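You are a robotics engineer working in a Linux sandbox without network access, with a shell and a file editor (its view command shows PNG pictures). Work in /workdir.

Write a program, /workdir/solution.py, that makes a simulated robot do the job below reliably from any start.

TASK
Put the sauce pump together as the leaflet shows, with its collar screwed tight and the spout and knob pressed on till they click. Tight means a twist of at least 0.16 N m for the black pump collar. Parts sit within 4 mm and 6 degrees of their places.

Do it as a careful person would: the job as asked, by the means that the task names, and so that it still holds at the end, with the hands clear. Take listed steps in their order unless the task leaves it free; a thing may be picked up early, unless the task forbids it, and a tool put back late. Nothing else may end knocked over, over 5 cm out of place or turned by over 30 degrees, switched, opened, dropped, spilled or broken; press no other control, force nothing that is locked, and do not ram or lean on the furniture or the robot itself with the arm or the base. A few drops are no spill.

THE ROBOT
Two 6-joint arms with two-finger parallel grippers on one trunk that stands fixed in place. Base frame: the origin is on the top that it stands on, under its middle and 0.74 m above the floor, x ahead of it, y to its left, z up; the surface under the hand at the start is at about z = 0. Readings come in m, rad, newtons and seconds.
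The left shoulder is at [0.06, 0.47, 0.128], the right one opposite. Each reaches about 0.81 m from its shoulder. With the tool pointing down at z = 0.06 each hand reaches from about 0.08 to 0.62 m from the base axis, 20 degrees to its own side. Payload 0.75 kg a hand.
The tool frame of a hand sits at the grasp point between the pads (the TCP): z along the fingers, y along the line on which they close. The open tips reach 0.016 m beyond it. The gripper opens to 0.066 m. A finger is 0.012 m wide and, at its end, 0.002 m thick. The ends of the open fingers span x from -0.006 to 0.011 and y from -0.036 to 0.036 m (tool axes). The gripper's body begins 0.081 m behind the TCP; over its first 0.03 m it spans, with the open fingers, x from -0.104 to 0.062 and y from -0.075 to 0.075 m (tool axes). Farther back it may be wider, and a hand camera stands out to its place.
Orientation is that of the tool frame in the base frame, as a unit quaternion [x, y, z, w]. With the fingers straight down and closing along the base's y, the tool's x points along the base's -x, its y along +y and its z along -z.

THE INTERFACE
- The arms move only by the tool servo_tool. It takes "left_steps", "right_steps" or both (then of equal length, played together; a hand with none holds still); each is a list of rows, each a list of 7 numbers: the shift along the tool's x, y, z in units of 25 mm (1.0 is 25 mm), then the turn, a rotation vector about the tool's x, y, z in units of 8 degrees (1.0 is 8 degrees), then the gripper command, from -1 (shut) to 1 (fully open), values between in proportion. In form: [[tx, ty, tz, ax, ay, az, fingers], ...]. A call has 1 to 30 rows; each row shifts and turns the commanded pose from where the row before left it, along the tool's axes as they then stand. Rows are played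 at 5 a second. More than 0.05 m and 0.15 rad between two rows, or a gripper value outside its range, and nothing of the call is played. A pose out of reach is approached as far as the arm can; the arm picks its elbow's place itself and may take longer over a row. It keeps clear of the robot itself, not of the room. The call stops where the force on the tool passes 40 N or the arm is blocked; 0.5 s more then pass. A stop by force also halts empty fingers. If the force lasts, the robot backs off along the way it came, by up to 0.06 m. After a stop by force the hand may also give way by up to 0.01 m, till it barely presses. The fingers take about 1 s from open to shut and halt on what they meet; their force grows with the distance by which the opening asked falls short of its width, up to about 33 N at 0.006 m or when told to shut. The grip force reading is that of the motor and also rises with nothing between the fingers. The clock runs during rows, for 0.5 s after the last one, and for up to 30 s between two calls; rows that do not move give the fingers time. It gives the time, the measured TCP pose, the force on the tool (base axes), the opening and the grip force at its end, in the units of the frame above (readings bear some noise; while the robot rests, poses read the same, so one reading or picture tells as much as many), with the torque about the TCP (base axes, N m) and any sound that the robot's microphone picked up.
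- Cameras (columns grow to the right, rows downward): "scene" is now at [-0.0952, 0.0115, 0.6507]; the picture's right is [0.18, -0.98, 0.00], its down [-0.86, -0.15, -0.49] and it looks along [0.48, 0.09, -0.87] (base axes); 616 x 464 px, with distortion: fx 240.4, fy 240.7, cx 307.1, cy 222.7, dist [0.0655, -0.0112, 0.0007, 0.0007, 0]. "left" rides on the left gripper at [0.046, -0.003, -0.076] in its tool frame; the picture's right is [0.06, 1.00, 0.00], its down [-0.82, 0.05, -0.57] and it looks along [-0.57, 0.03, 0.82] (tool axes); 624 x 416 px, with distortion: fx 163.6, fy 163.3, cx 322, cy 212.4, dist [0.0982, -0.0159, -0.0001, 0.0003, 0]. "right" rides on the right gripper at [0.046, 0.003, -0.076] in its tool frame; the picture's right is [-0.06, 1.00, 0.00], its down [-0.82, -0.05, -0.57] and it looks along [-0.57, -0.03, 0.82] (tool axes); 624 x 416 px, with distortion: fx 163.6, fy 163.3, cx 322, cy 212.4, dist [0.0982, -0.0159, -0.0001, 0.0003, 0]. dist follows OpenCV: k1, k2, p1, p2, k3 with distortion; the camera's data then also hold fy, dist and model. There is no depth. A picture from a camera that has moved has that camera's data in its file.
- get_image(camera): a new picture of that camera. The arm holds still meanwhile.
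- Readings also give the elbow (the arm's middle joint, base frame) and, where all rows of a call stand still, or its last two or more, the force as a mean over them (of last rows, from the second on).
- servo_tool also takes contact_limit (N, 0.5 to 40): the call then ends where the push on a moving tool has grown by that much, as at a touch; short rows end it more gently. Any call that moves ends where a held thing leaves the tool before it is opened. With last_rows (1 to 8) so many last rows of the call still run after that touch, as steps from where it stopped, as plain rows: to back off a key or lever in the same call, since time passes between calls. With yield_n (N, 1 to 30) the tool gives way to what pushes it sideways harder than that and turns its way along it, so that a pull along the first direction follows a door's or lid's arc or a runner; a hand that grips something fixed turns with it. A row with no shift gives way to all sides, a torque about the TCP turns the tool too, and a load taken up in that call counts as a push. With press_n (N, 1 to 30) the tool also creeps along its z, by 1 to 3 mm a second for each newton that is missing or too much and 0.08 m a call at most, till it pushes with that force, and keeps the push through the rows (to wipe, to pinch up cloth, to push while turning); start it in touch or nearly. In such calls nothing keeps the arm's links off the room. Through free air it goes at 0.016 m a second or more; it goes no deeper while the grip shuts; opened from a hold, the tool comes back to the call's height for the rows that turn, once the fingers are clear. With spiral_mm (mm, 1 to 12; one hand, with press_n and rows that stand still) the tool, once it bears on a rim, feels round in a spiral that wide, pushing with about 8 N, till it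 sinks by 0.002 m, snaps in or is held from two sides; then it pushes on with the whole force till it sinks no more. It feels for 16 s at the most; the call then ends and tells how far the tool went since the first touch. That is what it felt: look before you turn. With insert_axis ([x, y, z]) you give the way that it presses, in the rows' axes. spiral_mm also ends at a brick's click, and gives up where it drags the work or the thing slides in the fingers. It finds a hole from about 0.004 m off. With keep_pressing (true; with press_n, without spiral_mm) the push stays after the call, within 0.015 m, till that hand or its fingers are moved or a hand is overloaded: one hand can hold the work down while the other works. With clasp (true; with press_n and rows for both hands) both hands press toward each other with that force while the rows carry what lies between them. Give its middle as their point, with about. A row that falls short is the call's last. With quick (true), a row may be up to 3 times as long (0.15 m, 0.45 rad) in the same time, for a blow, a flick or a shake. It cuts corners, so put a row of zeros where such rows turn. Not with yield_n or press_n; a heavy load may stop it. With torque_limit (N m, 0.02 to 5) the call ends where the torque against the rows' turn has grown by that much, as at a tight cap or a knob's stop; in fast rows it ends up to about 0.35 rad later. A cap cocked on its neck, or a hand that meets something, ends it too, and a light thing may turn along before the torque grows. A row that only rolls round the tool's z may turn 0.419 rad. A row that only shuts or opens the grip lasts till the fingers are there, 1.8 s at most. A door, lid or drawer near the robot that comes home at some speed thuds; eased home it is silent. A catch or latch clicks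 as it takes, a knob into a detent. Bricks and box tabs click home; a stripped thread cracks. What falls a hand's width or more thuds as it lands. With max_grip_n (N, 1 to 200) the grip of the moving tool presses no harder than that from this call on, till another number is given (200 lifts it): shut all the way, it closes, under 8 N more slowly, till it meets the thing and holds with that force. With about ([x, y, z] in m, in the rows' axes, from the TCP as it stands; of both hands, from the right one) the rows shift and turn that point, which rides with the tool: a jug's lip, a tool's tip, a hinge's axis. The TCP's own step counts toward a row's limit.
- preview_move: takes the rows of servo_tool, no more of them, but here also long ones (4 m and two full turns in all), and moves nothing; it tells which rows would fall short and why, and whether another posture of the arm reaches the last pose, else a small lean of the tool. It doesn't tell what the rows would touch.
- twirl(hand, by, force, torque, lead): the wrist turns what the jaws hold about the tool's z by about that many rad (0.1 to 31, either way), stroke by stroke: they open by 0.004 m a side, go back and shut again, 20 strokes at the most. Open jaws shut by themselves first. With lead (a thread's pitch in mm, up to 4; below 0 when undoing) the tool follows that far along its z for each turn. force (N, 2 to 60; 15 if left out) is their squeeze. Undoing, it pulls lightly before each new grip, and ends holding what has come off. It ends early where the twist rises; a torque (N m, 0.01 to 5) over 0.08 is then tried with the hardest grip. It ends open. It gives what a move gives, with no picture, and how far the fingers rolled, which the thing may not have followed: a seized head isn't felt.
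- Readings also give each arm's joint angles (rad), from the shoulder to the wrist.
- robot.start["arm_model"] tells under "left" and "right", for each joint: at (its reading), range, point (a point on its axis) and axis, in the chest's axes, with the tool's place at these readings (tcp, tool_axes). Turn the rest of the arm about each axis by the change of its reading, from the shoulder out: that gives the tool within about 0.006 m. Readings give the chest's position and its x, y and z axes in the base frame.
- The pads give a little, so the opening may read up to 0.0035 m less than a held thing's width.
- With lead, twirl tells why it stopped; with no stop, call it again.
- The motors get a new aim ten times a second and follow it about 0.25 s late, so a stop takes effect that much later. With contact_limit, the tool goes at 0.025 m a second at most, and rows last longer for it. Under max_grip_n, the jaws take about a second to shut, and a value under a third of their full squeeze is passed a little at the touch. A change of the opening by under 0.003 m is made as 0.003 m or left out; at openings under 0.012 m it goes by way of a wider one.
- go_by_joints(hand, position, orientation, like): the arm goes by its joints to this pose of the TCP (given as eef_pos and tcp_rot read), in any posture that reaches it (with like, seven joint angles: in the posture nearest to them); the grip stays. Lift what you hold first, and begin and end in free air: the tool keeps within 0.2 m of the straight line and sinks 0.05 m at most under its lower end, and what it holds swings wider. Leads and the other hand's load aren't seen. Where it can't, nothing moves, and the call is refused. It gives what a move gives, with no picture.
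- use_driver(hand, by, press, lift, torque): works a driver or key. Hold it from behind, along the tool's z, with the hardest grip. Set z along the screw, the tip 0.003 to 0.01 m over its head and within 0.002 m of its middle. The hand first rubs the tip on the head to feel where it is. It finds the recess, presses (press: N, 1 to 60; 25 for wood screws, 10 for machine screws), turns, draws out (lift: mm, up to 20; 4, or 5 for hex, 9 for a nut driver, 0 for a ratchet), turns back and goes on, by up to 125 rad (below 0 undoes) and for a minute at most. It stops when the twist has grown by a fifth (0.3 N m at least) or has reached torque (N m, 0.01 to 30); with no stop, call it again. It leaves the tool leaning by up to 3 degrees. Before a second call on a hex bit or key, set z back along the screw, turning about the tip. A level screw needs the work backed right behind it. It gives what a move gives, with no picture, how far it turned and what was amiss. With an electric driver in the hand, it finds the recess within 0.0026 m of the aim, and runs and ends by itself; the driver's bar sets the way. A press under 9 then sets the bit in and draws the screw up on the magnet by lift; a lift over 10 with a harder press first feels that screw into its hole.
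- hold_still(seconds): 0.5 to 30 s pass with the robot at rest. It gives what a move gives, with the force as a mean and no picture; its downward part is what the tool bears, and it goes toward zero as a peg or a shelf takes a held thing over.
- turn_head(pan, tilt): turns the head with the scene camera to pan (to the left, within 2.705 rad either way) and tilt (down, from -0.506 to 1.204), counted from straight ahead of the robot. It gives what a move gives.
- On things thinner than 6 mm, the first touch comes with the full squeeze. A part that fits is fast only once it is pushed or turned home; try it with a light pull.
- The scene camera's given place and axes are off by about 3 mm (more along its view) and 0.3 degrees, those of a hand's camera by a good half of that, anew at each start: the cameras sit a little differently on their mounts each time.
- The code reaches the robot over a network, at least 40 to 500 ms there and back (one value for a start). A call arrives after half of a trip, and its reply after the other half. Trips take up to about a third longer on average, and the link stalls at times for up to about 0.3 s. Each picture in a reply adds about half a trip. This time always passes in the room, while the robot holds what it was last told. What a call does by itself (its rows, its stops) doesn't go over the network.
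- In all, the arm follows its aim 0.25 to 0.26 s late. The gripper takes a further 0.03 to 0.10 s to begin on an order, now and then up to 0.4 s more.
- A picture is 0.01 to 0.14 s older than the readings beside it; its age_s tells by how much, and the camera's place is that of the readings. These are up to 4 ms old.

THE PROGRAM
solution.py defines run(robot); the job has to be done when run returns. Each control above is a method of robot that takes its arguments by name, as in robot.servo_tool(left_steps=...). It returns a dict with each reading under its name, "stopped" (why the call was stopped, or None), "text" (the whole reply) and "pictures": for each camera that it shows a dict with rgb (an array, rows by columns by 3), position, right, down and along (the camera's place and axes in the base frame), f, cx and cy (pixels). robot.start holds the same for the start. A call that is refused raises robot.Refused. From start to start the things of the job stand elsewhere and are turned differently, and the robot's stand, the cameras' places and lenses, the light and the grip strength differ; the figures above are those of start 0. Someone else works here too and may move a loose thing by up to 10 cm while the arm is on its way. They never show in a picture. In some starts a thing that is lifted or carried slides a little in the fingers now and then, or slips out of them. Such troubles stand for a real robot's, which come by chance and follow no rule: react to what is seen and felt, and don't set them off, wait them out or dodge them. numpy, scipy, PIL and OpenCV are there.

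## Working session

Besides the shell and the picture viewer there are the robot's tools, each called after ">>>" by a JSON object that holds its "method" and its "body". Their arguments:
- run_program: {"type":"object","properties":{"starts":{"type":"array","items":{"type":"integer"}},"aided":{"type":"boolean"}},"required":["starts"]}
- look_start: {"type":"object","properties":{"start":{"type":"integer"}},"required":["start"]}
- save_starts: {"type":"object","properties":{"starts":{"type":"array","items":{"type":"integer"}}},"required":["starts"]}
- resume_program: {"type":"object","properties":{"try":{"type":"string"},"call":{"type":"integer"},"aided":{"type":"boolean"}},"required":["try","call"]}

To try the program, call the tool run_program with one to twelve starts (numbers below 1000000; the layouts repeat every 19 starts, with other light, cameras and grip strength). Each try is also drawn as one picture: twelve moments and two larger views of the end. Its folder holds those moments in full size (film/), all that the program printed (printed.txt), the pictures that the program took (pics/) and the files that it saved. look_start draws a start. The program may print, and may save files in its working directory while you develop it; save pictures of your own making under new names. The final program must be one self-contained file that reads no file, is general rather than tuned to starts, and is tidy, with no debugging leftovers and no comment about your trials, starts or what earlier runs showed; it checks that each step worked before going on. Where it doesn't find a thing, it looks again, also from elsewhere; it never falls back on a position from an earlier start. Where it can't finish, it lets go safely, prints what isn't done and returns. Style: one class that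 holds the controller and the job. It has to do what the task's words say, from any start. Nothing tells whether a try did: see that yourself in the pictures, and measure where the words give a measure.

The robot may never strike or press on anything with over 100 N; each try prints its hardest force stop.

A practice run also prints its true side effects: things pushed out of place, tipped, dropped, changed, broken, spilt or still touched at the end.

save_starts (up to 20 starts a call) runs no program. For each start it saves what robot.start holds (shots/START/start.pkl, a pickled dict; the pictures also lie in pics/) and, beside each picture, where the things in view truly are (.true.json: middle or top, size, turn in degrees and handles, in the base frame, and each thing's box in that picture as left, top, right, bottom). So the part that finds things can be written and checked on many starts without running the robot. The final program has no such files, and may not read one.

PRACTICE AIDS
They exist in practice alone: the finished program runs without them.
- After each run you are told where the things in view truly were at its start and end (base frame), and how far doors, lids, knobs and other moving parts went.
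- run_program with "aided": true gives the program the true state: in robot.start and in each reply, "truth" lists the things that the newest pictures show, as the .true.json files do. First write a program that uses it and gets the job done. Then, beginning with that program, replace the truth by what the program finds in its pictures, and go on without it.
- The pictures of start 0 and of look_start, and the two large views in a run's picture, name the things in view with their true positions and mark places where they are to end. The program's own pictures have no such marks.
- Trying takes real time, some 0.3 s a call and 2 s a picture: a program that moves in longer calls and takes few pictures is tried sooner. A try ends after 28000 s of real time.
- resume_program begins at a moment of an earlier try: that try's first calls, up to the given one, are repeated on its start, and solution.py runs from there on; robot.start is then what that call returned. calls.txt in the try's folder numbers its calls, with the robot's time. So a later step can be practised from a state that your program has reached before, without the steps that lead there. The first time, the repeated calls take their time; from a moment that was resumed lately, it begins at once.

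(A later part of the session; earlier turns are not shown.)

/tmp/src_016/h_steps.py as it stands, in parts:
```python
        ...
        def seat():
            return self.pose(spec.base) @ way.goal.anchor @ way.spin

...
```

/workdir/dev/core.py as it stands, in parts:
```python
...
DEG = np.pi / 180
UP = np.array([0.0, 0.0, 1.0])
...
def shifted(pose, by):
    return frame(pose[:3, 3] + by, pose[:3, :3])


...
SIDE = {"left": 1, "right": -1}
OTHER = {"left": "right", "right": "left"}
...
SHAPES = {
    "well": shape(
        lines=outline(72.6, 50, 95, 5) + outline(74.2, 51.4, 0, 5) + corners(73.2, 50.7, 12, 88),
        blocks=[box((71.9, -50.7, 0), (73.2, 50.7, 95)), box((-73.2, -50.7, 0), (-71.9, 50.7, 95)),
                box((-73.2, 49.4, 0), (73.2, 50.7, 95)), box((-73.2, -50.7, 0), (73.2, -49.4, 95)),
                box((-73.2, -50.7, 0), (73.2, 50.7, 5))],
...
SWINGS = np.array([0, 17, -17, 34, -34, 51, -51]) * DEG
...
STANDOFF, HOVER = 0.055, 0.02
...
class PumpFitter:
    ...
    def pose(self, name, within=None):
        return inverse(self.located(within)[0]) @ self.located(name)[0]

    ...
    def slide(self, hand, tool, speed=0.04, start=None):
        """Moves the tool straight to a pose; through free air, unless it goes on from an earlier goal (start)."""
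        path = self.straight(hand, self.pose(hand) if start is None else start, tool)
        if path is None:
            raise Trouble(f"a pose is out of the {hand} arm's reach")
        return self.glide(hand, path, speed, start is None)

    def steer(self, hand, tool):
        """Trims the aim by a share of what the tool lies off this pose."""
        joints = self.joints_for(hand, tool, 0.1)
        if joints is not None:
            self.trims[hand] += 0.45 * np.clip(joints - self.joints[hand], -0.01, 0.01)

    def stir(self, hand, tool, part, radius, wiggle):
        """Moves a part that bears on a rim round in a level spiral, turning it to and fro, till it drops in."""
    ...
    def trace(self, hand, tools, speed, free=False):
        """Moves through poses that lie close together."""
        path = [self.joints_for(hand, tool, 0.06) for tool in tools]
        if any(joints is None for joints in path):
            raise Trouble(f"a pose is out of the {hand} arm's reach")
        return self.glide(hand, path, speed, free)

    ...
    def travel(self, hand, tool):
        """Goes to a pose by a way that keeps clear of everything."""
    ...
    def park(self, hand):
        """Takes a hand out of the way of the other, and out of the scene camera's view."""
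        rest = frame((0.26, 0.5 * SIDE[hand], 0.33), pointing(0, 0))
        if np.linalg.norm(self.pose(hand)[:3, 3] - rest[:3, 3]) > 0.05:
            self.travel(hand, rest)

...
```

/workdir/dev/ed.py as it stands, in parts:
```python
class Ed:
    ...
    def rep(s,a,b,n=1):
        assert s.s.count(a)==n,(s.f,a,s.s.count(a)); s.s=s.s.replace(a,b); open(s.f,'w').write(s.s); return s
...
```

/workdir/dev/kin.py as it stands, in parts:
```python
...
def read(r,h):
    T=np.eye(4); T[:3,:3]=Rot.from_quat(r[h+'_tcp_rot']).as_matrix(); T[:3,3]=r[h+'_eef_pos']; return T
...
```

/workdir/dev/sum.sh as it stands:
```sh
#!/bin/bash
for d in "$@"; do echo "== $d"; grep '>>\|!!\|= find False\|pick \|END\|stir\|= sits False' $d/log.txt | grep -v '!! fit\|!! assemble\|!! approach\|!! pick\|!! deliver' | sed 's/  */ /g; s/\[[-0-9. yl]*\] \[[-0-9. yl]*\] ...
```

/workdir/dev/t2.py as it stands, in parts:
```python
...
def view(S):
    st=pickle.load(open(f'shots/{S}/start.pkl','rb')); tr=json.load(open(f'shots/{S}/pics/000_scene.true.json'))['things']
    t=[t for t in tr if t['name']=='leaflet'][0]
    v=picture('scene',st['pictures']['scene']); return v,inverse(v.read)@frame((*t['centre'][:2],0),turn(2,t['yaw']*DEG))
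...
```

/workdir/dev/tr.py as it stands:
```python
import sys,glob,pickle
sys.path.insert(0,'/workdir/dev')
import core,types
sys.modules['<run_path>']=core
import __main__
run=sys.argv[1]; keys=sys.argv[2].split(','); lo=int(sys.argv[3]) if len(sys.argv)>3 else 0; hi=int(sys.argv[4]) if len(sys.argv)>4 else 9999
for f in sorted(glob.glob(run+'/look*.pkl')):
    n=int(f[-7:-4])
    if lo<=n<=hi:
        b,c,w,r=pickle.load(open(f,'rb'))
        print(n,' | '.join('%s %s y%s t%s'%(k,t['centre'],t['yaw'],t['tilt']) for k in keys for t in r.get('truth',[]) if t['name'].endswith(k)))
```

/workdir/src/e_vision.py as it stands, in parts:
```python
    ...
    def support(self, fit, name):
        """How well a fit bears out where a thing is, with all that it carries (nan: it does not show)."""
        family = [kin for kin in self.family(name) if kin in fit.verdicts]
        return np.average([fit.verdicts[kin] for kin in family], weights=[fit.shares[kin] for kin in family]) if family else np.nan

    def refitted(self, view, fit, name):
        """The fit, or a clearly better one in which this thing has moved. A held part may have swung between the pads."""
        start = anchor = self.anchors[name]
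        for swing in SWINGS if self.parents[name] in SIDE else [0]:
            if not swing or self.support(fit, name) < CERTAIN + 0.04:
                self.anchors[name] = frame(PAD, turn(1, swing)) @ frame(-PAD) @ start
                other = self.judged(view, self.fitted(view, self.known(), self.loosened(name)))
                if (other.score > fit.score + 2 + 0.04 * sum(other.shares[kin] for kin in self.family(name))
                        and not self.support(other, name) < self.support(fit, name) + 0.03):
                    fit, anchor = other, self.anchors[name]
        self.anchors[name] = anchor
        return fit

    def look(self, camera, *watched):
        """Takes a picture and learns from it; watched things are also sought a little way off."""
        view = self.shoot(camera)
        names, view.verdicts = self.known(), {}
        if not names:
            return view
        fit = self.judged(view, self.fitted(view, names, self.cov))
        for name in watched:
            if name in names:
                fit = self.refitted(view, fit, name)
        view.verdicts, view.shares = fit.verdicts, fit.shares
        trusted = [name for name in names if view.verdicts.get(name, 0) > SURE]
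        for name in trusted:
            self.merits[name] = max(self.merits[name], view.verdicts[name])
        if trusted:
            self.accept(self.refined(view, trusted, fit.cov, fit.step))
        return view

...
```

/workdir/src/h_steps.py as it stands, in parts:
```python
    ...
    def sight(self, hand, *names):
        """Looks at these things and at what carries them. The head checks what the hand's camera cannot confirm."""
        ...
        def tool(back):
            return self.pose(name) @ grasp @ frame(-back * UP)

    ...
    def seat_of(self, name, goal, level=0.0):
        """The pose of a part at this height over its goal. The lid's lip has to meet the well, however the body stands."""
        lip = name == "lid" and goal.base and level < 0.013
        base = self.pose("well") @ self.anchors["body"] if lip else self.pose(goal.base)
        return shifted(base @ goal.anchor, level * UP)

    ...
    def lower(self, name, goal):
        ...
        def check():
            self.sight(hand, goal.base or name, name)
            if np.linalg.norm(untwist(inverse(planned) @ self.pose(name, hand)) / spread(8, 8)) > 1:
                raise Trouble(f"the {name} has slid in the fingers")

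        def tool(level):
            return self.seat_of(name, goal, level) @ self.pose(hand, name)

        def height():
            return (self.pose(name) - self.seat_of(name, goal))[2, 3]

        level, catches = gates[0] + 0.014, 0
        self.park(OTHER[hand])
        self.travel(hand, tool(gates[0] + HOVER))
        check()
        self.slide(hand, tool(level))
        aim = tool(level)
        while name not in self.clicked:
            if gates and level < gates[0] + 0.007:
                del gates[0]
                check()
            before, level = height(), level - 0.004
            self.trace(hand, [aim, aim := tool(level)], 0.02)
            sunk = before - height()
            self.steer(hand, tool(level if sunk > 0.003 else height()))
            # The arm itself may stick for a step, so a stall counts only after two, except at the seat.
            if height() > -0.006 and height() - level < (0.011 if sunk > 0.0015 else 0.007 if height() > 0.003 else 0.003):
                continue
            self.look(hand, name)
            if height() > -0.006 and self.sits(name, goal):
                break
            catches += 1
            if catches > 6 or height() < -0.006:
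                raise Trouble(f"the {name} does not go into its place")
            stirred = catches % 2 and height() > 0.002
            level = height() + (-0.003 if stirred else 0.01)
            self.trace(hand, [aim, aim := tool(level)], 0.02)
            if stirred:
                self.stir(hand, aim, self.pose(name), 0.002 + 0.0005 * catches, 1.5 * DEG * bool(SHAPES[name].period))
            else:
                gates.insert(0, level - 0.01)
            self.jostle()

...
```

```bash
cd /workdir && for r in 38 45 40; do grep "lower spout" -A34 runs/019_start$r/log.txt | head -36 | sed 's/  */ /g' | cut -c1-190 | grep -v "park\|sits spout\|on well"; echo; done; grep "lower knob" -A28 runs/019_start40/log.txt | sed 's/  */ /g' | cut -c1-190 | grep -v "park\|sits knob\|on well"
```

```text
341 702 lower spout {cost=0.02331 hand=right}
341 702 travel right [345.3 -74.0 171.4 y91 l165.9]
342 707 glide right z 171.4 err [ 1.6 2. -0.1] 0.4 F [1.3 1.1 3.3] w 17.7 T -0.02
343 707 look right well:0.90 leaflet:0.87 body:0.88 lid:0.79 spout:0.78 | err body(0.5 0.4 0.2 0.5 0.7) spout(-0.2 0.4 0.1 0.4 -0.8)
343 707 in hand spout grip pt [ 3.8 0.2 10.2] axis [-0.248 -0.007 -0.969] world [348.4 -71.9 145.7 y-64 l1.2]
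344 710 glide right z 164.7 err [-2.2 0.8 -0.6] 0.4 F [ 7.9 10.2 1.5] w 17.7 T -0.01
345 712 push right z 163.0 err [-0.1 0. 1.7] 0.3 F [-0.6 0.4 2.2] w 17.7 T 0.03
346 713 push right z 158.2 err [ 0. -0.4 0.9] 0.1 F [0.7 1.3 3. ] w 17.7 T 0.05
347 713 look right well:0.88 leaflet:0.84 body:0.83 lid:0.85 plunger:0.79 collar:0.90 spout:0.81 | err body(0.3 0.4 0.2 0.6 0.7) spout(-0.1 0.9 -0.5 0.5 -1.2)
347 713 in hand spout grip pt [ 3.9 0.2 10.2] axis [-0.248 -0.007 -0.969] world [346.5 -74.5 132.1 y-63 l0.8]
348 716 push right z 153.2 err [ 1. -0.3 -0.1] 0.3 F [0.6 0.8 2.6] w 17.7 T 0.02
349 718 push right z 153.1 err [ 1.5 -0.3 3.9] 0.6 F [ 1.9 1.6 10.8] w 17.7 T 0.04
350 719 push right z 152.4 err [0.7 0.5 7.2] 0.6 F [ 3. 3. 13.9] w 17.7 T 0.03
351 719 look right well:0.86 leaflet:0.84 body:0.84 lid:0.84 plunger:0.79 collar:0.90 spout:0.81 | err spout(-0.3 0.6 -0.5 1.0 -1.4)
351 719 in hand spout grip pt [3.8 0.2 9.9] axis [-0.293 -0.01 -0.956] world [347.2 -73.5 126.8 y-63 l2.6]
351 719 = sits False 0.0s
352 722 push right z 152.4 err [0.2 0.6 3. ] 0.2 F [6.7 8.9 3.6] w 17.7 T 0.06
352 722 stir right [345.4 -74.4 149.4 y93 l163.2] [346.0 -74.6 126.8 y-64 l0.8] 0.0025 0.02618
353 728 push right z 150.7 err [-0. -0.1 1.2] 0.3 F [-6.5 -7.4 -0.2] w 17.7 T 0.01
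354 733 push right z 148.5 err [-0.7 -0.1 -0.9] 0.7 F [4.4 6.6 1.5] w 17.7 T 0.03
355 735 push right z 148.2 err [-0.3 -0.4 -1.2] 0.6 F [8.2 8.4 0.3] w 17.7 T 0.00
356 736 push right z 145.6 err [-0.2 -0.5 0.2] 0.4 F [1. 1.7 3.5] w 17.7 T 0.03
357 738 push right z 142.1 err [ 0.1 -0.5 0.7] 0.4 F [-0.8 -3.1 3.7] w 17.7 T 0.02
358 739 push right z 139.7 err [ 1.3 -0.6 2.3] 0.5 F [ 2.7 0.8 12. ] w 17.7 T -0.00
359 740 push right z 139.6 err [ 1.4 -0.5 6.2] 0.5 F [-0.1 -2.8 14.4] w 17.7 T -0.04
360 740 look right well:0.87 leaflet:0.90 lid:0.85 plunger:0.72 collar:0.90 spout:0.79 | err spout(-0.8 0.1 0.5 0.3 0.6)
360 740 in hand spout grip pt [3.9 0.2 9.8] axis [-0.287 -0.013 -0.958] world [347.7 -74.2 114.5 y-64 l0.6]
360 740 = sits True 0.0s
360 740 press right spout
361 744 bear 10 [346.7 -74.8 139.7 y92 l163.0] F [-2.8 -4.7 8.1] T [ 0.26 -0.05 -0.05] w 17.7 [('plunger', [0.319, -0.025, 0.098], 0), ('spout', [0.365, -0.113, 0.129], 0)]

348 629 lower spout {cost=0.008341 hand=right}
348 629 travel right [384.0 -84.7 167.1 y73 l166.3]
349 634 glide right z 168.9 err [-2.7 -0.3 1.6] 0.3 F [1.2 1. 3.1] w 17.6 T -0.03
350 634 look right well:0.85 leaflet:0.84 body:0.80 lid:0.82 plunger:0.73 spout:0.75 knob:0.86 | err body(0.2 -0.7 -1.4 0.9 0.8) spout(-0.4 1.0 -0.5 0.1 -0.5)
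350 634 in hand spout grip pt [ 3.2 -0. 7.4] axis [-0.245 -0.003 -0.97 ] world [380.9 -84.2 145.2 y-91 l0.5]
351 637 glide right z 160.5 err [-0.1 0.4 -0.5] 0.3 F [0.9 0.4 3.1] w 17.6 T -0.01
352 638 push right z 155.8 err [-0.4 -0.1 -1.1] 0.5 F [-0.3 -0.3 1.6] w 17.6 T -0.01
353 639 push right z 152.3 err [ 0.7 0.1 -0.6] 0.3 F [-2.1 -2.3 0. ] w 17.6 T 0.01
354 639 look right well:0.79 leaflet:0.81 body:0.80 lid:0.85 plunger:0.65 collar:0.80 spout:0.74 knob:0.85 | err body(0.2 -0.7 -1.5 1.0 0.8) spout(-0.6 0.8 -0.9 -0.1 -0.9)
354 639 in hand spout grip pt [3.2 0. 7.2] axis [-0.243 -0.005 -0.97 ] world [386.3 -84.4 129.5 y-91 l1.1]
355 643 push right z 148.9 err [ 2.2 -0.6 0.2] 0.3 F [2.3 2.6 6.3] w 17.6 T -0.00
356 645 push right z 148.9 err [ 2. -0.6 4.1] 0.4 F [ 3.2 1.1 10.8] w 17.6 T 0.02
357 646 push right z 148.9 err [ 2.1 -0.5 8.1] 0.8 F [-2. -1.8 8.7] w 17.6 T 0.00
358 646 look right well:0.81 leaflet:0.82 body:0.77 lid:0.85 plunger:0.61 collar:0.83 spout:0.74 knob:0.84 | err spout(-0.5 1.2 -0.8 0.1 -0.5)
358 646 in hand spout grip pt [ 3.3 -0. 7.1] axis [-0.242 -0.006 -0.97 ] world [387.9 -84.7 126.0 y-91 l0.5]
358 646 = sits False 0.0s
359 650 push right z 148.7 err [-1.1 0.3 3. ] 0.1 F [-5.5 -5.7 -2.2] w 17.6 T -0.01
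359 650 stir right [386.0 -83.7 145.7 y69 l166.8] [384.5 -85.1 126.0 y-91 l0.9] 0.0025 0.02618
360 655 push right z 148.5 err [-1.6 0.5 2.8] 0.3 F [-4.5 -4.8 -2.9] w 17.6 T -0.01
361 660 push right z 147.4 err [-1.4 0.4 1.7] 0.4 F [-4. -5.2 -1.5] w 17.6 T -0.05
362 666 push right z 146.0 err [ 0.2 -0.2 0.3] 0.4 F [8.7 8.9 0.5] w 17.6 T 0.02
363 668 push right z 147.3 err [-1.6 0.5 1.6] 0.3 F [-6.1 -7.9 -2. ] w 17.6 T 0.00
364 669 push right z 142.3 err [-1. 1. 0.6] 0.3 F [-1.3 -1.9 0.5] w 17.6 T 0.05
365 670 push right z 141.3 err [-0.3 0.6 3.7] 0.5 F [ 2.6 3.6 11.9] w 17.6 T 0.01
366 671 push right z 141.0 err [0.2 0.7 7.3] 0.6 F [ 0.7 -0.1 14. ] w 17.6 T -0.04
367 671 look right well:0.87 leaflet:0.83 lid:0.79 plunger:0.64 collar:0.85 spout:0.74 knob:0.85 | err spout(-1.1 -1.1 1.5 0.0 0.3)
367 671 in hand spout grip pt [5.1 0. 4.9] axis [-0.355 0.008 -0.935] world [385.4 -87.0 119.9 y-91 l7.3]
367 671 = sits False 0.0s
368 675 push right z 151.3 err [-0.9 1.7 -0.2] 0.6 F [8. 8.2 1.8] w 17.6 T 0.10
369 676 push right z 148.8 err [-0.9 1.7 1.5] 0.3 F [0.7 1. 4.5] w 17.6 T 0.03
--

390 803 lower spout {cost=0.006498 hand=right}
390 803 travel right [394.2 24.1 168.1 y31 l157.7]
392 813 glide right z 168.4 err [2.1 0.3 0.4] 0.4 F [10.8 15. 2.6] w 17.7 T 0.04
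393 813 look right leaflet:0.74 body:0.73 lid:0.78 plunger:0.85 collar:0.83 spout:0.82 | err body(-0.6 0.3 -0.8 2.3 0.8) spout(0.0 0.1 0.1 0.8 0.7)
393 813 in hand spout grip pt [2. 0.6 8.9] axis [-0.377 -0.016 -0.926] world [398.6 25.7 145.1 y19 l0.7]
394 816 glide right z 162.5 err [ 0.4 -1.1 0.2] 0.5 F [10.2 15.9 2.3] w 17.7 T -0.02
395 817 push right z 158.6 err [-0.2 0.1 0.3] 0.2 F [ 6.4 10.8 1.7] w 17.7 T 0.01
396 819 push right z 152.6 err [-0.9 -0.7 -1.5] 0.4 F [ 2.8 4.8 -0.7] w 17.7 T 0.01
397 819 look right leaflet:0.76 body:0.70 lid:0.78 plunger:0.70 collar:0.83 spout:0.81 | err body(-0.6 0.3 -0.9 2.3 0.8) spout(0.0 -0.2 0.1 0.5 0.7)
397 819 in hand spout grip pt [2. 0.6 9. ] axis [-0.378 -0.015 -0.926] world [394.7 24.9 129.3 y19 l0.7]
398 822 push right z 149.5 err [-0.4 0.1 -0.7] 0.3 F [ 9.2 14.3 1.7] w 17.7 T 0.00
399 824 push right z 149.3 err [0.1 0.2 3. ] 0.3 F [2. 2.5 1.7] w 17.7 T 0.01
400 825 push right z 148.3 err [0.4 0.5 6.1] 0.6 F [ 0. -0.9 7.2] w 17.7 T 0.02
401 827 push right z 146.6 err [1.9 1.1 8.3] 0.7 F [-3.6 -6.8 6.5] w 17.7 T 0.03
402 828 push right z 144.2 err [2.6 1.2 9.9] 0.7 F [ 2.6 3.3 12.8] w 17.6 T 0.07
403 830 push right z 144.0 err [ 2.5 1. 13.8] 1.2 F [ 4.8 6.8 14.3] w 17.6 T 0.09
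404 830 look right leaflet:0.77 body:0.68 lid:0.78 plunger:0.70 collar:0.87 spout:0.78 | err spout(-0.2 1.0 -1.2 1.7 -0.3)
404 830 in hand spout grip pt [1.8 0.4 8.7] axis [-0.608 0.003 -0.794] world [395.5 24.4 120.8 y20 l13.7]
404 830 = sits False 0.0s
405 836 push right z 140.4 err [ 0. -0.1 -0.3] 1.0 F [ 8.4 11.5 0. ] w 17.6 T -0.10
405 836 stir right [392.0 22.7 140.8 y36 l142.3] [395.0 25.0 117.4 y19 l0.9] 0.0025 0.02618
406 841 push right z 140.3 err [ 0.4 0.1 -0.5] 0.9 F [ 6. 8.1 -1.8] w 17.6 T -0.06
407 846 push right z 141.3 err [-1.1 -0.2 0.5] 0.8 F [-4.5 -9.1 -1.4] w 17.6 T -0.10
408 852 push right z 141.8 err [ 1. -0.5 0.9] 0.6 F [-3.8 -8.4 -1.2] w 17.6 T -0.06
409 857 push right z 140.5 err [-2.3 1. -0.3] 0.9 F [4.1 8.1 0.7] w 17.6 T 0.04
410 863 push right z 141.0 err [ 0.7 -0.3 0.1] 0.7 F [ 7.4 12.4 -0.3] w 17.6 T 0.05
411 868 push right z 140.3 err [-3. 1.3 -0.5] 1.0 F [ -6.5 -10.1 -1.4] w 17.6 T -0.07
412 870 push right z 139.9 err [-0.2 -0.2 -1. ] 1.2 F [ 6.4 10.8 0.2] w 17.6 T -0.02
413 871 push right z 138.2 err [-0.6 0.7 1.4] 0.8 F [0.4 0.5 3.2] w 17.6 T 0.04
414 872 push right z 135.1 err [0. 0.1 2.1] 0.7 F [0.6 0.6 7.5] w 17.6 T 0.09
415 874 push right z 135.0 err [0.2 0.7 6.1] 0.4 F [-0.8 -0.9 10.8] w 17.7 T 0.02

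437 919 lower knob {cost=0.001122 hand=left}
437 919 travel left [336.4 5.1 220.6 y-56 l157.3]
438 925 glide left z 221.3 err [0.7 0.3 0.3] 0.3 F [ 6.2 -11.3 3.3] w 38.3 T -0.04
439 925 look left well:0.87 holder:0.88 leaflet:0.85 lid:0.84 plunger:0.74 collar:0.80 spout:0.76 knob:0.73 | err plunger(-0.8 -1.4 -0.6 0.0 -1.5) knob(0.3 -1.4 0.1 0.0 -0.5)
439 925 on body plunger [-31.3 0.5 14.3 y-120 l0.8]
439 925 in hand knob grip pt [ 4.3 -0. 9.4] axis [-0.396 -0. -0.918] world [337.0 6.1 189.1 y19 l0.5]
440 930 glide left z 214.6 err [ 1.4 0.5 -0.2] 0.2 F [ 7. -10.5 2.7] w 38.3 T -0.03
441 932 push left z 214.5 err [-0.7 -0.1 3.8] 0.2 F [ 3.4 -6.2 2.2] w 38.3 T 0.02
442 933 push left z 210.0 err [-0.6 -0.2 3.3] 0.2 F [ 0.4 -1.4 2.6] w 38.3 T -0.02
443 933 look left well:0.87 holder:0.88 leaflet:0.85 lid:0.82 plunger:0.83 collar:0.81 spout:0.78 knob:0.71 | err plunger(-1.4 0.1 -0.5 0.0 -1.1) knob(-0.1 -0.9 0.3 0.0 -0.8)
443 933 on body plunger [-30.1 0.9 14.4 y-120 l1.7]
443 933 in hand knob grip pt [ 4.3 -0. 9.4] axis [-0.395 0.001 -0.919] world [335.8 5.6 178.3 y20 l0.2]
444 939 push left z 201.9 err [ 0.8 -0.5 -0.9] 0.5 F [ 7.1 -10.9 2.8] w 38.3 T 0.03
445 940 push left z 201.7 err [ 0.6 -0.2 2.7] 0.5 F [ 6.2 -9.9 4.3] w 38.3 T 0.01
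446 942 push left z 202.1 err [ 1.4 -1.8 7.1] 1.3 F [-0.6 -0.1 7.1] w 38.3 T 0.04
447 942 look left well:0.86 holder:0.87 leaflet:0.88 lid:0.84 plunger:0.73 collar:0.77 spout:0.74 knob:0.73 | err knob(0.2 -0.2 -0.2 0.0 0.1)
447 942 in hand knob grip pt [ 4.3 -0. 9.5] axis [-0.395 -0.002 -0.919] world [336.6 6.0 169.8 y20 l2.1]
447 942 = sits False 0.0s
448 946 push left z 201.6 err [ 1. -0.2 3.3] 0.4 F [-0.5 0.1 -1.1] w 38.3 T 0.01
448 946 stir left [333.8 7.7 198.2 y-51 l156.0] [335.4 7.4 170.2 y20 l1.4] 0.0025 0
449 948 push left z 201.6 err [0.9 0.2 3.3] 0.3 F [ 2.3 -5.5 -0.3] w 38.3 T -0.04
450 949 push left z 201.5 err [-0.5 -0.2 3.3] 0.2 F [-1.4 3.7 0. ] w 38.3 T 0.04
451 951 push left z 201.6 err [ 0.2 -0.6 3.4] 0.3 F [-0.1 0.1 0.5] w 38.3 T 0.05
452 953 push left z 201.3 err [-2.1 -1.9 3.1] 0.2 F [ 5.1 -9.3 4.8] w 38.3 T -0.04
453 955 push left z 201.6 err [ 1. -0.9 3.3] 0.3 F [-3.7 7.2 0.3] w 38.3 T -0.00
454 958 push left z 201.4 err [-3. -2.2 3.1] 0.4 F [ 2.3 -5.8 2. ] w 38.3 T -0.00
455 959 push left z 201.3 err [-0.4 -1.3 3.1] 0.2 F [ 6. -10.5 4.1] w 38.3 T 0.02
```

```bash
cd /workdir && python3 - <<'E'
exec(open('dev/ed.py').read())
Ed('src/e_vision.py').rep('''        for name in watched:
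            if name in names:
                fit = self.refitted(view, fit, name)
''','''        for name in watched:
            # What has been fitted stays put, and what should be hidden must not be drawn onto other edges.
            if name in names and name not in self.done and (self.parents[name] in SIDE or self.support(fit, name) >= 0):
                fit = self.refitted(view, fit, name)
''')
Ed('src/h_steps.py').rep('''        level, catches = gates[0] + 0.014, 0
        self.park(OTHER[hand])
        self.travel(hand, tool(gates[0] + HOVER))
        check()
        self.slide(hand, tool(level))
        aim = tool(level)
        while name not in self.clicked:
            if gates and level < gates[0] + 0.007:
                del gates[0]
                check()
''','''        level, catches = gates[0] + 0.015, 0
        self.park(OTHER[hand])
        self.travel(hand, tool(gates[0] + HOVER))
        check()
        # The hand's camera tells little of a slide along its own line of sight.
        self.look("scene", name)
        self.slide(hand, tool(level))
        aim = tool(level)
        while name not in self.clicked:
            if gates and level < gates[0] + 0.008:
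                del gates[0]
                check()
                for _ in range(4):
                    if np.linalg.norm((self.pose(name) - self.seat_of(name, goal, level))[:2, 3]) > 0.0006:
                        self.trace(hand, [aim, aim := tool(level)], 0.02)
                        self.steer(hand, tool(level))
''').rep('''            # The arm itself may stick for a step, so a stall counts only after two, except at the seat.
            if height() > -0.006 and height() - level < (0.011 if sunk > 0.0015 else 0.007 if height() > 0.003 else 0.003):
                continue
''','''            # The arm itself may stick for a step, so a stall counts after two, unless at the seat or with a push.
            borne = height() < 0.003 or self.readings[hand + "_contact_force"][2] > 6
            if height() > -0.006 and height() - level < (0.011 if sunk > 0.0015 else 0.003 if borne else 0.007):
                continue
''').rep('''            stirred = catches % 2 and height() > 0.002
            level = height() + (-0.003 if stirred else 0.01)
            self.trace(hand, [aim, aim := tool(level)], 0.02)
            if stirred:
                self.stir(hand, aim, self.pose(name), 0.002 + 0.0005 * catches, 1.5 * DEG * bool(SHAPES[name].period))
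            else:
                gates.insert(0, level - 0.01)
''','''            if catches % 2 and height() > 0.002:
                self.trace(hand, [aim, aim := shifted(aim, ((self.pose(hand) - aim)[2, 3] - 0.003) * UP)], 0.02)
                self.stir(hand, aim, self.pose(name), 0.003 + 0.0004 * catches, 1.5 * DEG * bool(SHAPES[name].period))
                level = height() - 0.001
            else:
                level = height() + 0.011
                gates.insert(0, level - 0.011)
                self.trace(hand, [aim, aim := tool(level)], 0.02)
''')
E
dev/build.sh dev/tools.py dev/dbg.py dev/x2.py; time python3 dev/smoke.py 0 2 9 13
```

```text
(0, 336, 83, '12s', 'lat', array([0.8, 1.7, 3. ]), 'F', 29, 'stirs', 0)
(2, 333, 84, '11s', 'lat', array([0.6, 1.3, 4.4]), 'F', 26, 'stirs', 0)
(9, 389, 115, '20s', 'lat', array([0.9, 1.8, 3.4]), 'F', 24, 'stirs', 0)
(13, 321, 83, '12s', 'lat', array([0.8, 1.5, 4.8]), 'F', 27, 'stirs', 0)
The pump is assembled.
The pump is assembled.
The pump is assembled.
The pump is assembled.
real	0m31.872s
user	0m55.112s
sys	0m0.215s
```

```bash
cd /workdir && python3 - <<'E'
exec(open('dev/ed.py').read())
Ed('src/e_vision.py').rep("(self.parents[name] in SIDE or self.support(fit, name) >= 0)","(self.parents[name] == camera or self.support(fit, name) >= 0)").rep("for swing in SWINGS if self.parents[name] in SIDE else [0]:","for swing in SWINGS if self.parents[name] == self.parents[view.eye] in SIDE else [0]:")
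E
dev/build.sh dev/tools.py dev/dbg.py dev/x2.py; python3 dev/smoke.py 0 2; python3 dev/sl.py 16 1
```

```text
(0, 322, 85, '12s', 'lat', array([0.7, 1.5, 2.9]), 'F', 23, 'stirs', 0)
(2, 332, 84, '12s', 'lat', array([0.6, 1.4, 4.1]), 'F', 29, 'stirs', 0)
The pump is assembled.
The pump is assembled.
body 3 small ok 2/2 big ok 1/1 v0 [0.84 0.86 0.88]
lid 4 small ok 4/4 big ok 0/0 v0 [0.75 0.78 0.8 ]
plunger 4 small ok 2/3 big ok 0/1 v0 [0.74 0.82 0.85]
    runs/019_start40 167 plunger False [ 4. -0.  5. -1. -2.  3.] miss 7.0 v0 0.86 v 0.82 score 33.9 -> 31.5 1s
    runs/016_start1 96 plunger True [ -0.   0. -11.  -1.  34.  -9.] miss 3.2 v0 0.74 v 0.72 score 26.4 -> 25.6 2s
collar 0 small ok 0/0 big ok 0/0 v0 
spout 3 small ok 2/2 big ok 0/1 v0 [0.75 0.78 0.81]
    runs/016_start1 294 spout True [  7.  -0.  -8.  -1. -22.   3.] miss 12.3 v0 0.75 v 0.70 score 25.6 -> 23.3 1s
knob 1 small ok 0/0 big ok 1/1 v0 [0.78 0.78 0.78]
```

>>> {"method": "run_program", "body": {"starts": [43,44,46,49,50,51], "aided": true}}

```text
start 43: the program ran to its end; ended at 950 s after 533 calls; force stops 0; side effects: sp spout is still touched; picture: runs/020_start43/film.png
truly, at the start (base frame, m): steel sauce well middle [0.171, 0.046, 0.048], turned 171.0 degrees; pump body middle [0.317, 0.197, 0.057], turned -95.0 degrees; pump lid middle [0.052, 0.288, 0.012], turned -21.0 degrees; pump plunger middle [0.292, -0.205, 0.078], turned -66.0 degrees; black pump collar middle [0.084, -0.199, 0.01], turned 17.0 degrees; pump spout middle [0.327, -0.285, 0.05], turned -66.0 degrees; red pump knob middle [0.167, -0.326, 0.014], turned 2.0 degrees; leaflet middle [0.481, 0.003, 0.133], turned -88.0 degrees; pump parts holder middle [0.304, -0.232, 0.026], turned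 -66.0 degrees
truly, at the end (base frame, m): steel sauce well middle [0.214, 0.013, 0.048], turned 157.0 degrees; pump body middle [0.322, -0.112, 0.075], turned -43.0 degrees; pump lid middle [0.305, -0.098, 0.06], turned -45.0 degrees; pump plunger middle [0.328, -0.117, 0.116], turned -94.0 degrees; black pump collar middle [0.343, -0.13, 0.13], turned 21.0 degrees; pump spout middle [0.226, -0.513, 0.348], turned -159.0 degrees; red pump knob middle [0.167, -0.326, 0.014], turned 2.0 degrees; pump parts holder middle [0.305, -0.238, 0.026], turned -68.0 degrees
Setback: the spout does not click
Setback: the spout has slid in the fingers
Setback: the spout has slid in the fingers
Setback: the spout does not click
Setback: the spout does not click
Setback: the spout does not click
Setback: the spout does not click
Setback: neither hand can take the spout to its place
Not done: spout, knob

start 44: the program ran to its end; ended at 705 s after 430 calls; force stops 0; side effects: none; picture: runs/020_start44/film.png
truly, at the start (base frame, m): steel sauce well middle [0.338, 0.099, 0.048], turned 171.0 degrees; pump body middle [0.147, 0.246, 0.057], turned -114.0 degrees; pump lid middle [0.175, -0.125, 0.012], turned -102.0 degrees; pump plunger middle [0.388, -0.046, 0.078], turned -85.0 degrees; black pump collar middle [0.334, -0.218, 0.01], turned -145.0 degrees; pump spout middle [0.395, -0.133, 0.05], turned -85.0 degrees; red pump knob middle [0.297, -0.022, 0.014], turned 169.0 degrees; pump parts holder middle [0.39, -0.076, 0.026], turned -85.0 degrees; leaflet middle [0.584, -0.01, 0.133], turned -80.0 degrees
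truly, at the end (base frame, m): steel sauce well middle [0.338, 0.099, 0.048], turned 171.0 degrees; pump body middle [0.34, 0.099, 0.069], turned -10.0 degrees; pump lid middle [0.338, 0.099, 0.1], turned -10.0 degrees; pump plunger middle [0.309, 0.104, 0.098], turned -85.0 degrees; black pump collar middle [0.309, 0.105, 0.122], turned -80.0 degrees; pump spout middle [0.407, 0.087, 0.128], turned -10.0 degrees; red pump knob middle [0.309, 0.104, 0.172], turned 95.0 degrees
The pump is assembled.

start 46: the program ran to its end; ended at 924 s after 466 calls; force stops 0; side effects: none; picture: runs/020_start46/film.png
truly, at the start (base frame, m): steel sauce well middle [0.214, -0.018, 0.048], turned 41.0 degrees; pump body middle [0.413, 0.071, 0.057], turned -82.0 degrees; pump lid middle [0.176, 0.15, 0.012], turned -6.0 degrees; pump plunger middle [0.426, -0.099, 0.078], turned -107.0 degrees; black pump collar middle [0.405, -0.364, 0.01], turned 154.0 degrees; pump spout middle [0.4, -0.182, 0.05], turned -107.0 degrees; red pump knob middle [0.15, -0.249, 0.014], turned -78.0 degrees; pump parts holder middle [0.417, -0.127, 0.026], turned -107.0 degrees
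truly, at the end (base frame, m): steel sauce well middle [0.214, -0.018, 0.048], turned 41.0 degrees; pump body middle [0.214, -0.019, 0.069], turned 40.0 degrees; pump lid middle [0.213, -0.019, 0.1], turned 41.0 degrees; pump plunger middle [0.191, -0.039, 0.098], turned -81.0 degrees; black pump collar middle [0.19, -0.039, 0.122], turned 173.0 degrees; pump spout middle [0.265, 0.026, 0.128], turned 41.0 degrees; red pump knob middle [0.19, -0.039, 0.172], turned -144.0 degrees
Setback: the lid has slipped out of the fingers
The pump is assembled.

start 49: the program ran to its end; ended at 762 s after 450 calls; force stops 0; side effects: none; picture: runs/020_start49/film.png
truly, at the start (base frame, m): steel sauce well middle [0.389, 0.021, 0.048], turned -30.0 degrees; pump body middle [0.463, 0.316, 0.057], turned 174.0 degrees; pump lid middle [0.244, 0.268, 0.012], turned -41.0 degrees; pump plunger middle [0.36, -0.169, 0.078], turned -96.0 degrees; black pump collar middle [0.431, 0.232, 0.01], turned 140.0 degrees; pump spout middle [0.351, -0.255, 0.05], turned -96.0 degrees; red pump knob middle [0.241, -0.116, 0.014], turned -59.0 degrees; pump parts holder middle [0.357, -0.198, 0.026], turned -96.0 degrees; leaflet middle [0.65, 0.064, 0.133], turned -93.0 degrees
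truly, at the end (base frame, m): steel sauce well middle [0.389, 0.021, 0.048], turned -30.0 degrees; pump body middle [0.389, 0.02, 0.069], turned -31.0 degrees; pump lid middle [0.389, 0.022, 0.1], turned -31.0 degrees; pump plunger middle [0.363, 0.037, 0.098], turned -69.0 degrees; black pump collar middle [0.363, 0.037, 0.122], turned 37.0 degrees; pump spout middle [0.448, -0.015, 0.128], turned -31.0 degrees; red pump knob middle [0.363, 0.037, 0.172], turned -36.0 degrees; pump parts holder middle [0.357, -0.198, 0.026], turned -96.0 degrees
The pump is assembled.

start 50: the program ran to its end; ended at 749 s after 425 calls; force stops 0; side effects: none; picture: runs/020_start50/film.png
truly, at the start (base frame, m): steel sauce well middle [0.314, 0.105, 0.048], turned 74.0 degrees; pump body middle [0.463, 0.215, 0.057], turned -74.0 degrees; pump lid middle [0.267, 0.344, 0.012], turned 110.0 degrees; pump plunger middle [0.326, -0.087, 0.078], turned -71.0 degrees; black pump collar middle [0.239, -0.24, 0.01], turned 114.0 degrees; pump spout middle [0.354, -0.169, 0.05], turned -71.0 degrees; red pump knob middle [0.129, 0.036, 0.014], turned 146.0 degrees; pump parts holder middle [0.336, -0.115, 0.026], turned -71.0 degrees; leaflet middle [0.624, 0.035, 0.133], turned -89.0 degrees
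truly, at the end (base frame, m): steel sauce well middle [0.314, 0.105, 0.048], turned 74.0 degrees; pump body middle [0.314, 0.106, 0.069], turned -108.0 degrees; pump lid middle [0.314, 0.106, 0.1], turned -107.0 degrees; pump plunger middle [0.324, 0.135, 0.098], turned -47.0 degrees; black pump collar middle [0.324, 0.135, 0.122], turned -122.0 degrees; pump spout middle [0.294, 0.041, 0.128], turned -107.0 degrees; red pump knob middle [0.324, 0.135, 0.172], turned 173.0 degrees
The pump is assembled.

start 51: the program ran to its end; ended at 862 s after 450 calls; force stops 0; side effects: none; picture: runs/020_start51/film.png
truly, at the start (base frame, m): steel sauce well middle [0.208, 0.078, 0.048], turned -17.0 degrees; pump body middle [0.363, 0.017, 0.057], turned -89.0 degrees; pump lid middle [0.327, 0.342, 0.012], turned -101.0 degrees; pump plunger middle [0.487, -0.132, 0.078], turned -87.0 degrees; black pump collar middle [0.339, -0.24, 0.01], turned 165.0 degrees; pump spout middle [0.492, -0.22, 0.05], turned -87.0 degrees; red pump knob middle [0.167, -0.188, 0.014], turned 48.0 degrees; leaflet middle [0.59, 0.192, 0.133], turned -89.0 degrees; end fork middle [0.23, -0.938, 0.016], turned -90.0 degrees; end fork middle [0.23, -1.043, 0.016], turned 90.0 degrees
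truly, at the end (base frame, m): steel sauce well middle [0.208, 0.077, 0.048], turned -17.0 degrees; pump body middle [0.209, 0.076, 0.069], turned 163.0 degrees; pump lid middle [0.209, 0.076, 0.1], turned 163.0 degrees; pump plunger middle [0.238, 0.067, 0.098], turned -47.0 degrees; black pump collar middle [0.238, 0.067, 0.122], turned -166.0 degrees; pump spout middle [0.144, 0.097, 0.128], turned 162.0 degrees; red pump knob middle [0.238, 0.065, 0.172], turned 65.0 degrees
Setback: neither hand can take the spout to its place
The pump is assembled.
```

```bash
cd /workdir; W=170 dev/sum.sh runs/020_start43 | head -60; python3 dev/tr.py runs/020_start43 well,body,lid,collar | awk 'NR%3==0' | cut -c1-220 | tail -32
```

```text
== runs/020_start43
 24 68 pick body {cost=0.1468 hand=left tilt=15 heading=270}
 76 153 = sits False 0.0s
 77 153 pick lid {cost=0.2621 hand=left tilt=7.5 heading=270}
121 216 pick plunger {cost=0.007596 hand=right tilt=22.5 heading=120}
173 298 pick collar {cost=0.05522 hand=right tilt=15 heading=105}
335 601 pick spout {cost=0.1741 hand=right tilt=15 heading=165}
375 673 !! press Trouble('the spout does not click')
379 677 !! lower Trouble('the spout has slid in the fingers')
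383 683 !! lower Trouble('the spout has slid in the fingers')
397 701 = sits False 0.0s
398 703 stir right  0.0034 0.02618
407 738 = sits False 0.0s
416 749 = sits False 0.0s
417 751 stir right  0.0042 0.02618
426 786 = sits False 0.0s
448 821 !! press Trouble('the spout does not click')
475 860 !! press Trouble('the spout does not click')
503 900 !! press Trouble('the spout does not click')
530 939 !! press Trouble('the spout does not click')
533 950 END [('well', [0.214, 0.013, 0.048], 157.0, 0), ('body', [0.322, -0.112, 0.075], -43.0, 57), ('lid', [0.305, -0.098, 0.06], -45.0, 47), ('plunger', [0.328, -0.117
24 well [0.171, 0.046, 0.048] y171.0 t0 | body [0.317, 0.197, 0.057] y-95.0 t0 | lid [0.052, 0.288, 0.012] y-21.0 t0 | collar [0.084, -0.199, 0.01] y17.0 t0
32 well [0.171, 0.046, 0.048] y171.0 t0 | body [0.317, 0.197, 0.057] y-95.0 t0 | lid [0.052, 0.288, 0.012] y-21.0 t0 | collar [0.084, -0.199, 0.01] y17.0 t0
39 well [0.171, 0.046, 0.048] y171.0 t0 | body [0.168, 0.045, 0.17] y-9.0 t1 | lid [0.052, 0.288, 0.012] y-21.0 t0 | collar [0.084, -0.199, 0.01] y17.0 t0
63 well [0.171, 0.046, 0.048] y171.0 t0 | body [0.171, 0.044, 0.095] y-9.0 t0 | lid [0.052, 0.288, 0.012] y-21.0 t0 | collar [0.084, -0.199, 0.01] y17.0 t0
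77 well [0.171, 0.046, 0.048] y171.0 t0 | body [0.172, 0.046, 0.069] y-9.0 t0 | lid [0.052, 0.288, 0.012] y-21.0 t0 | collar [0.084, -0.199, 0.01] y17.0 t0
84 well [0.171, 0.046, 0.048] y171.0 t0 | body [0.172, 0.046, 0.069] y-9.0 t0 | lid [0.052, 0.288, 0.012] y-21.0 t0 | collar [0.084, -0.199, 0.01] y17.0 t0
90 well [0.171, 0.046, 0.048] y171.0 t0 | body [0.172, 0.046, 0.069] y-9.0 t0 | lid [0.171, 0.044, 0.155] y-10.0 t1 | collar [0.084, -0.199, 0.01] y17.0 t0
109 well [0.171, 0.046, 0.048] y171.0 t0 | body [0.172, 0.046, 0.069] y-9.0 t0 | lid [0.173, 0.046, 0.114] y-10.0 t0 | collar [0.084, -0.199, 0.01] y17.0 t0
121 well [0.171, 0.046, 0.048] y171.0 t0 | body [0.172, 0.046, 0.069] y-9.0 t0 | lid [0.171, 0.045, 0.1] y-9.0 t0 | collar [0.084, -0.199, 0.01] y17.0 t0
129 well [0.171, 0.046, 0.048] y171.0 t0 | body [0.172, 0.046, 0.069] y-9.0 t0 | lid [0.171, 0.045, 0.1] y-9.0 t0 | collar [0.084, -0.199, 0.01] y17.0 t0
135 well [0.171, 0.046, 0.048] y171.0 t0 | body [0.172, 0.046, 0.069] y-9.0 t0 | lid [0.171, 0.045, 0.1] y-9.0 t0 | collar [0.084, -0.199, 0.01] y17.0 t0
172 well [0.171, 0.046, 0.048] y171.0 t0 | body [0.172, 0.046, 0.069] y-9.0 t0 | lid [0.171, 0.046, 0.1] y-9.0 t0 | collar [0.084, -0.199, 0.01] y17.0 t0
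177 well [0.171, 0.046, 0.048] y171.0 t0 | body [0.172, 0.046, 0.069] y-9.0 t0 | lid [0.171, 0.046, 0.1] y-9.0 t0 | collar [0.084, -0.199, 0.01] y17.0 t0
185 well [0.171, 0.046, 0.048] y171.0 t0 | body [0.172, 0.046, 0.069] y-9.0 t0 | lid [0.171, 0.046, 0.1] y-9.0 t0 | collar [0.143, 0.052, 0.201] y38.0 t2
195 well [0.171, 0.046, 0.048] y171.0 t0 | body [0.172, 0.046, 0.069] y-9.0 t0 | lid [0.171, 0.046, 0.1] y-9.0 t0 | collar [0.143, 0.052, 0.169] y38.0 t2
217 well [0.171, 0.046, 0.048] y171.0 t0 | body [0.172, 0.047, 0.069] y-9.0 t0 | lid [0.172, 0.046, 0.1] y-10.0 t0 | collar [0.142, 0.052, 0.13] y38.0 t0
223 well [0.171, 0.046, 0.048] y171.0 t0 | body [0.172, 0.047, 0.069] y-9.0 t0 | lid [0.172, 0.046, 0.1] y-10.0 t0 | collar [0.142, 0.052, 0.13] y38.0 t0
265 well [0.171, 0.046, 0.048] y171.0 t0 | body [0.171, 0.046, 0.069] y-11.0 t0 | lid [0.172, 0.046, 0.1] y-10.0 t0 | collar [0.141, 0.052, 0.127] y-23.0 t0
325 well [0.171, 0.046, 0.048] y171.0 t0 | body [0.172, 0.045, 0.069] y-10.0 t0 | lid [0.171, 0.045, 0.1] y-10.0 t0 | collar [0.141, 0.051, 0.123] y65.0 t0
338 well [0.171, 0.046, 0.048] y171.0 t0 | body [0.172, 0.045, 0.069] y-11.0 t0 | lid [0.171, 0.045, 0.1] y-10.0 t0 | collar [0.142, 0.051, 0.122] y35.0 t0
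346 well [0.171, 0.046, 0.048] y171.0 t0 | body [0.172, 0.045, 0.069] y-11.0 t0 | lid [0.171, 0.045, 0.1] y-10.0 t0 | collar [0.142, 0.051, 0.122] y35.0 t0
353 well [0.171, 0.046, 0.048] y171.0 t0 | body [0.172, 0.045, 0.069] y-11.0 t0 | lid [0.171, 0.045, 0.1] y-10.0 t0 | collar [0.142, 0.051, 0.122] y35.0 t0
379 well [0.171, 0.046, 0.048] y171.0 t0 | body [0.173, 0.047, 0.112] y-10.0 t1 | lid [0.172, 0.046, 0.1] y-10.0 t0 | collar [0.142, 0.051, 0.164] y36.0 t1
385 well [0.171, 0.046, 0.048] y171.0 t0 | body [0.172, 0.046, 0.069] y-10.0 t0 | lid [0.172, 0.047, 0.1] y-9.0 t0 | collar [0.141, 0.052, 0.122] y36.0 t0
392 well [0.171, 0.046, 0.048] y171.0 t0 | body [0.172, 0.046, 0.069] y-10.0 t0 | lid [0.172, 0.047, 0.1] y-9.0 t0 | collar [0.141, 0.052, 0.122] y36.0 t0
410 well [0.171, 0.046, 0.048] y171.0 t0 | body [0.173, 0.045, 0.069] y-9.0 t0 | lid [0.172, 0.046, 0.1] y-9.0 t0 | collar [0.142, 0.05, 0.122] y37.0 t0
429 well [0.171, 0.046, 0.048] y171.0 t0 | body [0.173, 0.045, 0.069] y-9.0 t0 | lid [0.172, 0.046, 0.1] y-9.0 t0 | collar [0.142, 0.05, 0.122] y37.0 t0
452 well [0.171, 0.046, 0.048] y171.0 t0 | body [0.173, 0.044, 0.094] y-11.0 t1 | lid [0.172, 0.044, 0.1] y-9.0 t0 | collar [0.143, 0.05, 0.147] y35.0 t1
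466 well [0.171, 0.046, 0.048] y171.0 t0 | body [0.173, 0.047, 0.07] y-9.0 t1 | lid [0.172, 0.045, 0.1] y-10.0 t0 | collar [0.143, 0.051, 0.123] y37.0 t1
480 well [0.171, 0.046, 0.048] y171.0 t0 | body [0.174, 0.046, 0.1] y-10.0 t0 | lid [0.173, 0.046, 0.1] y-10.0 t0 | collar [0.144, 0.051, 0.154] y36.0 t0
505 well [0.172, 0.046, 0.048] y171.0 t0 | body [0.174, 0.046, 0.103] y-9.0 t0 | lid [0.173, 0.046, 0.1] y-10.0 t0 | collar [0.143, 0.051, 0.156] y37.0 t0
512 well [0.172, 0.046, 0.048] y171.0 t0 | body [0.174, 0.046, 0.088] y-10.0 t1 | lid [0.173, 0.046, 0.1] y-10.0 t0 | collar [0.143, 0.051, 0.141] y36.0 t1
```

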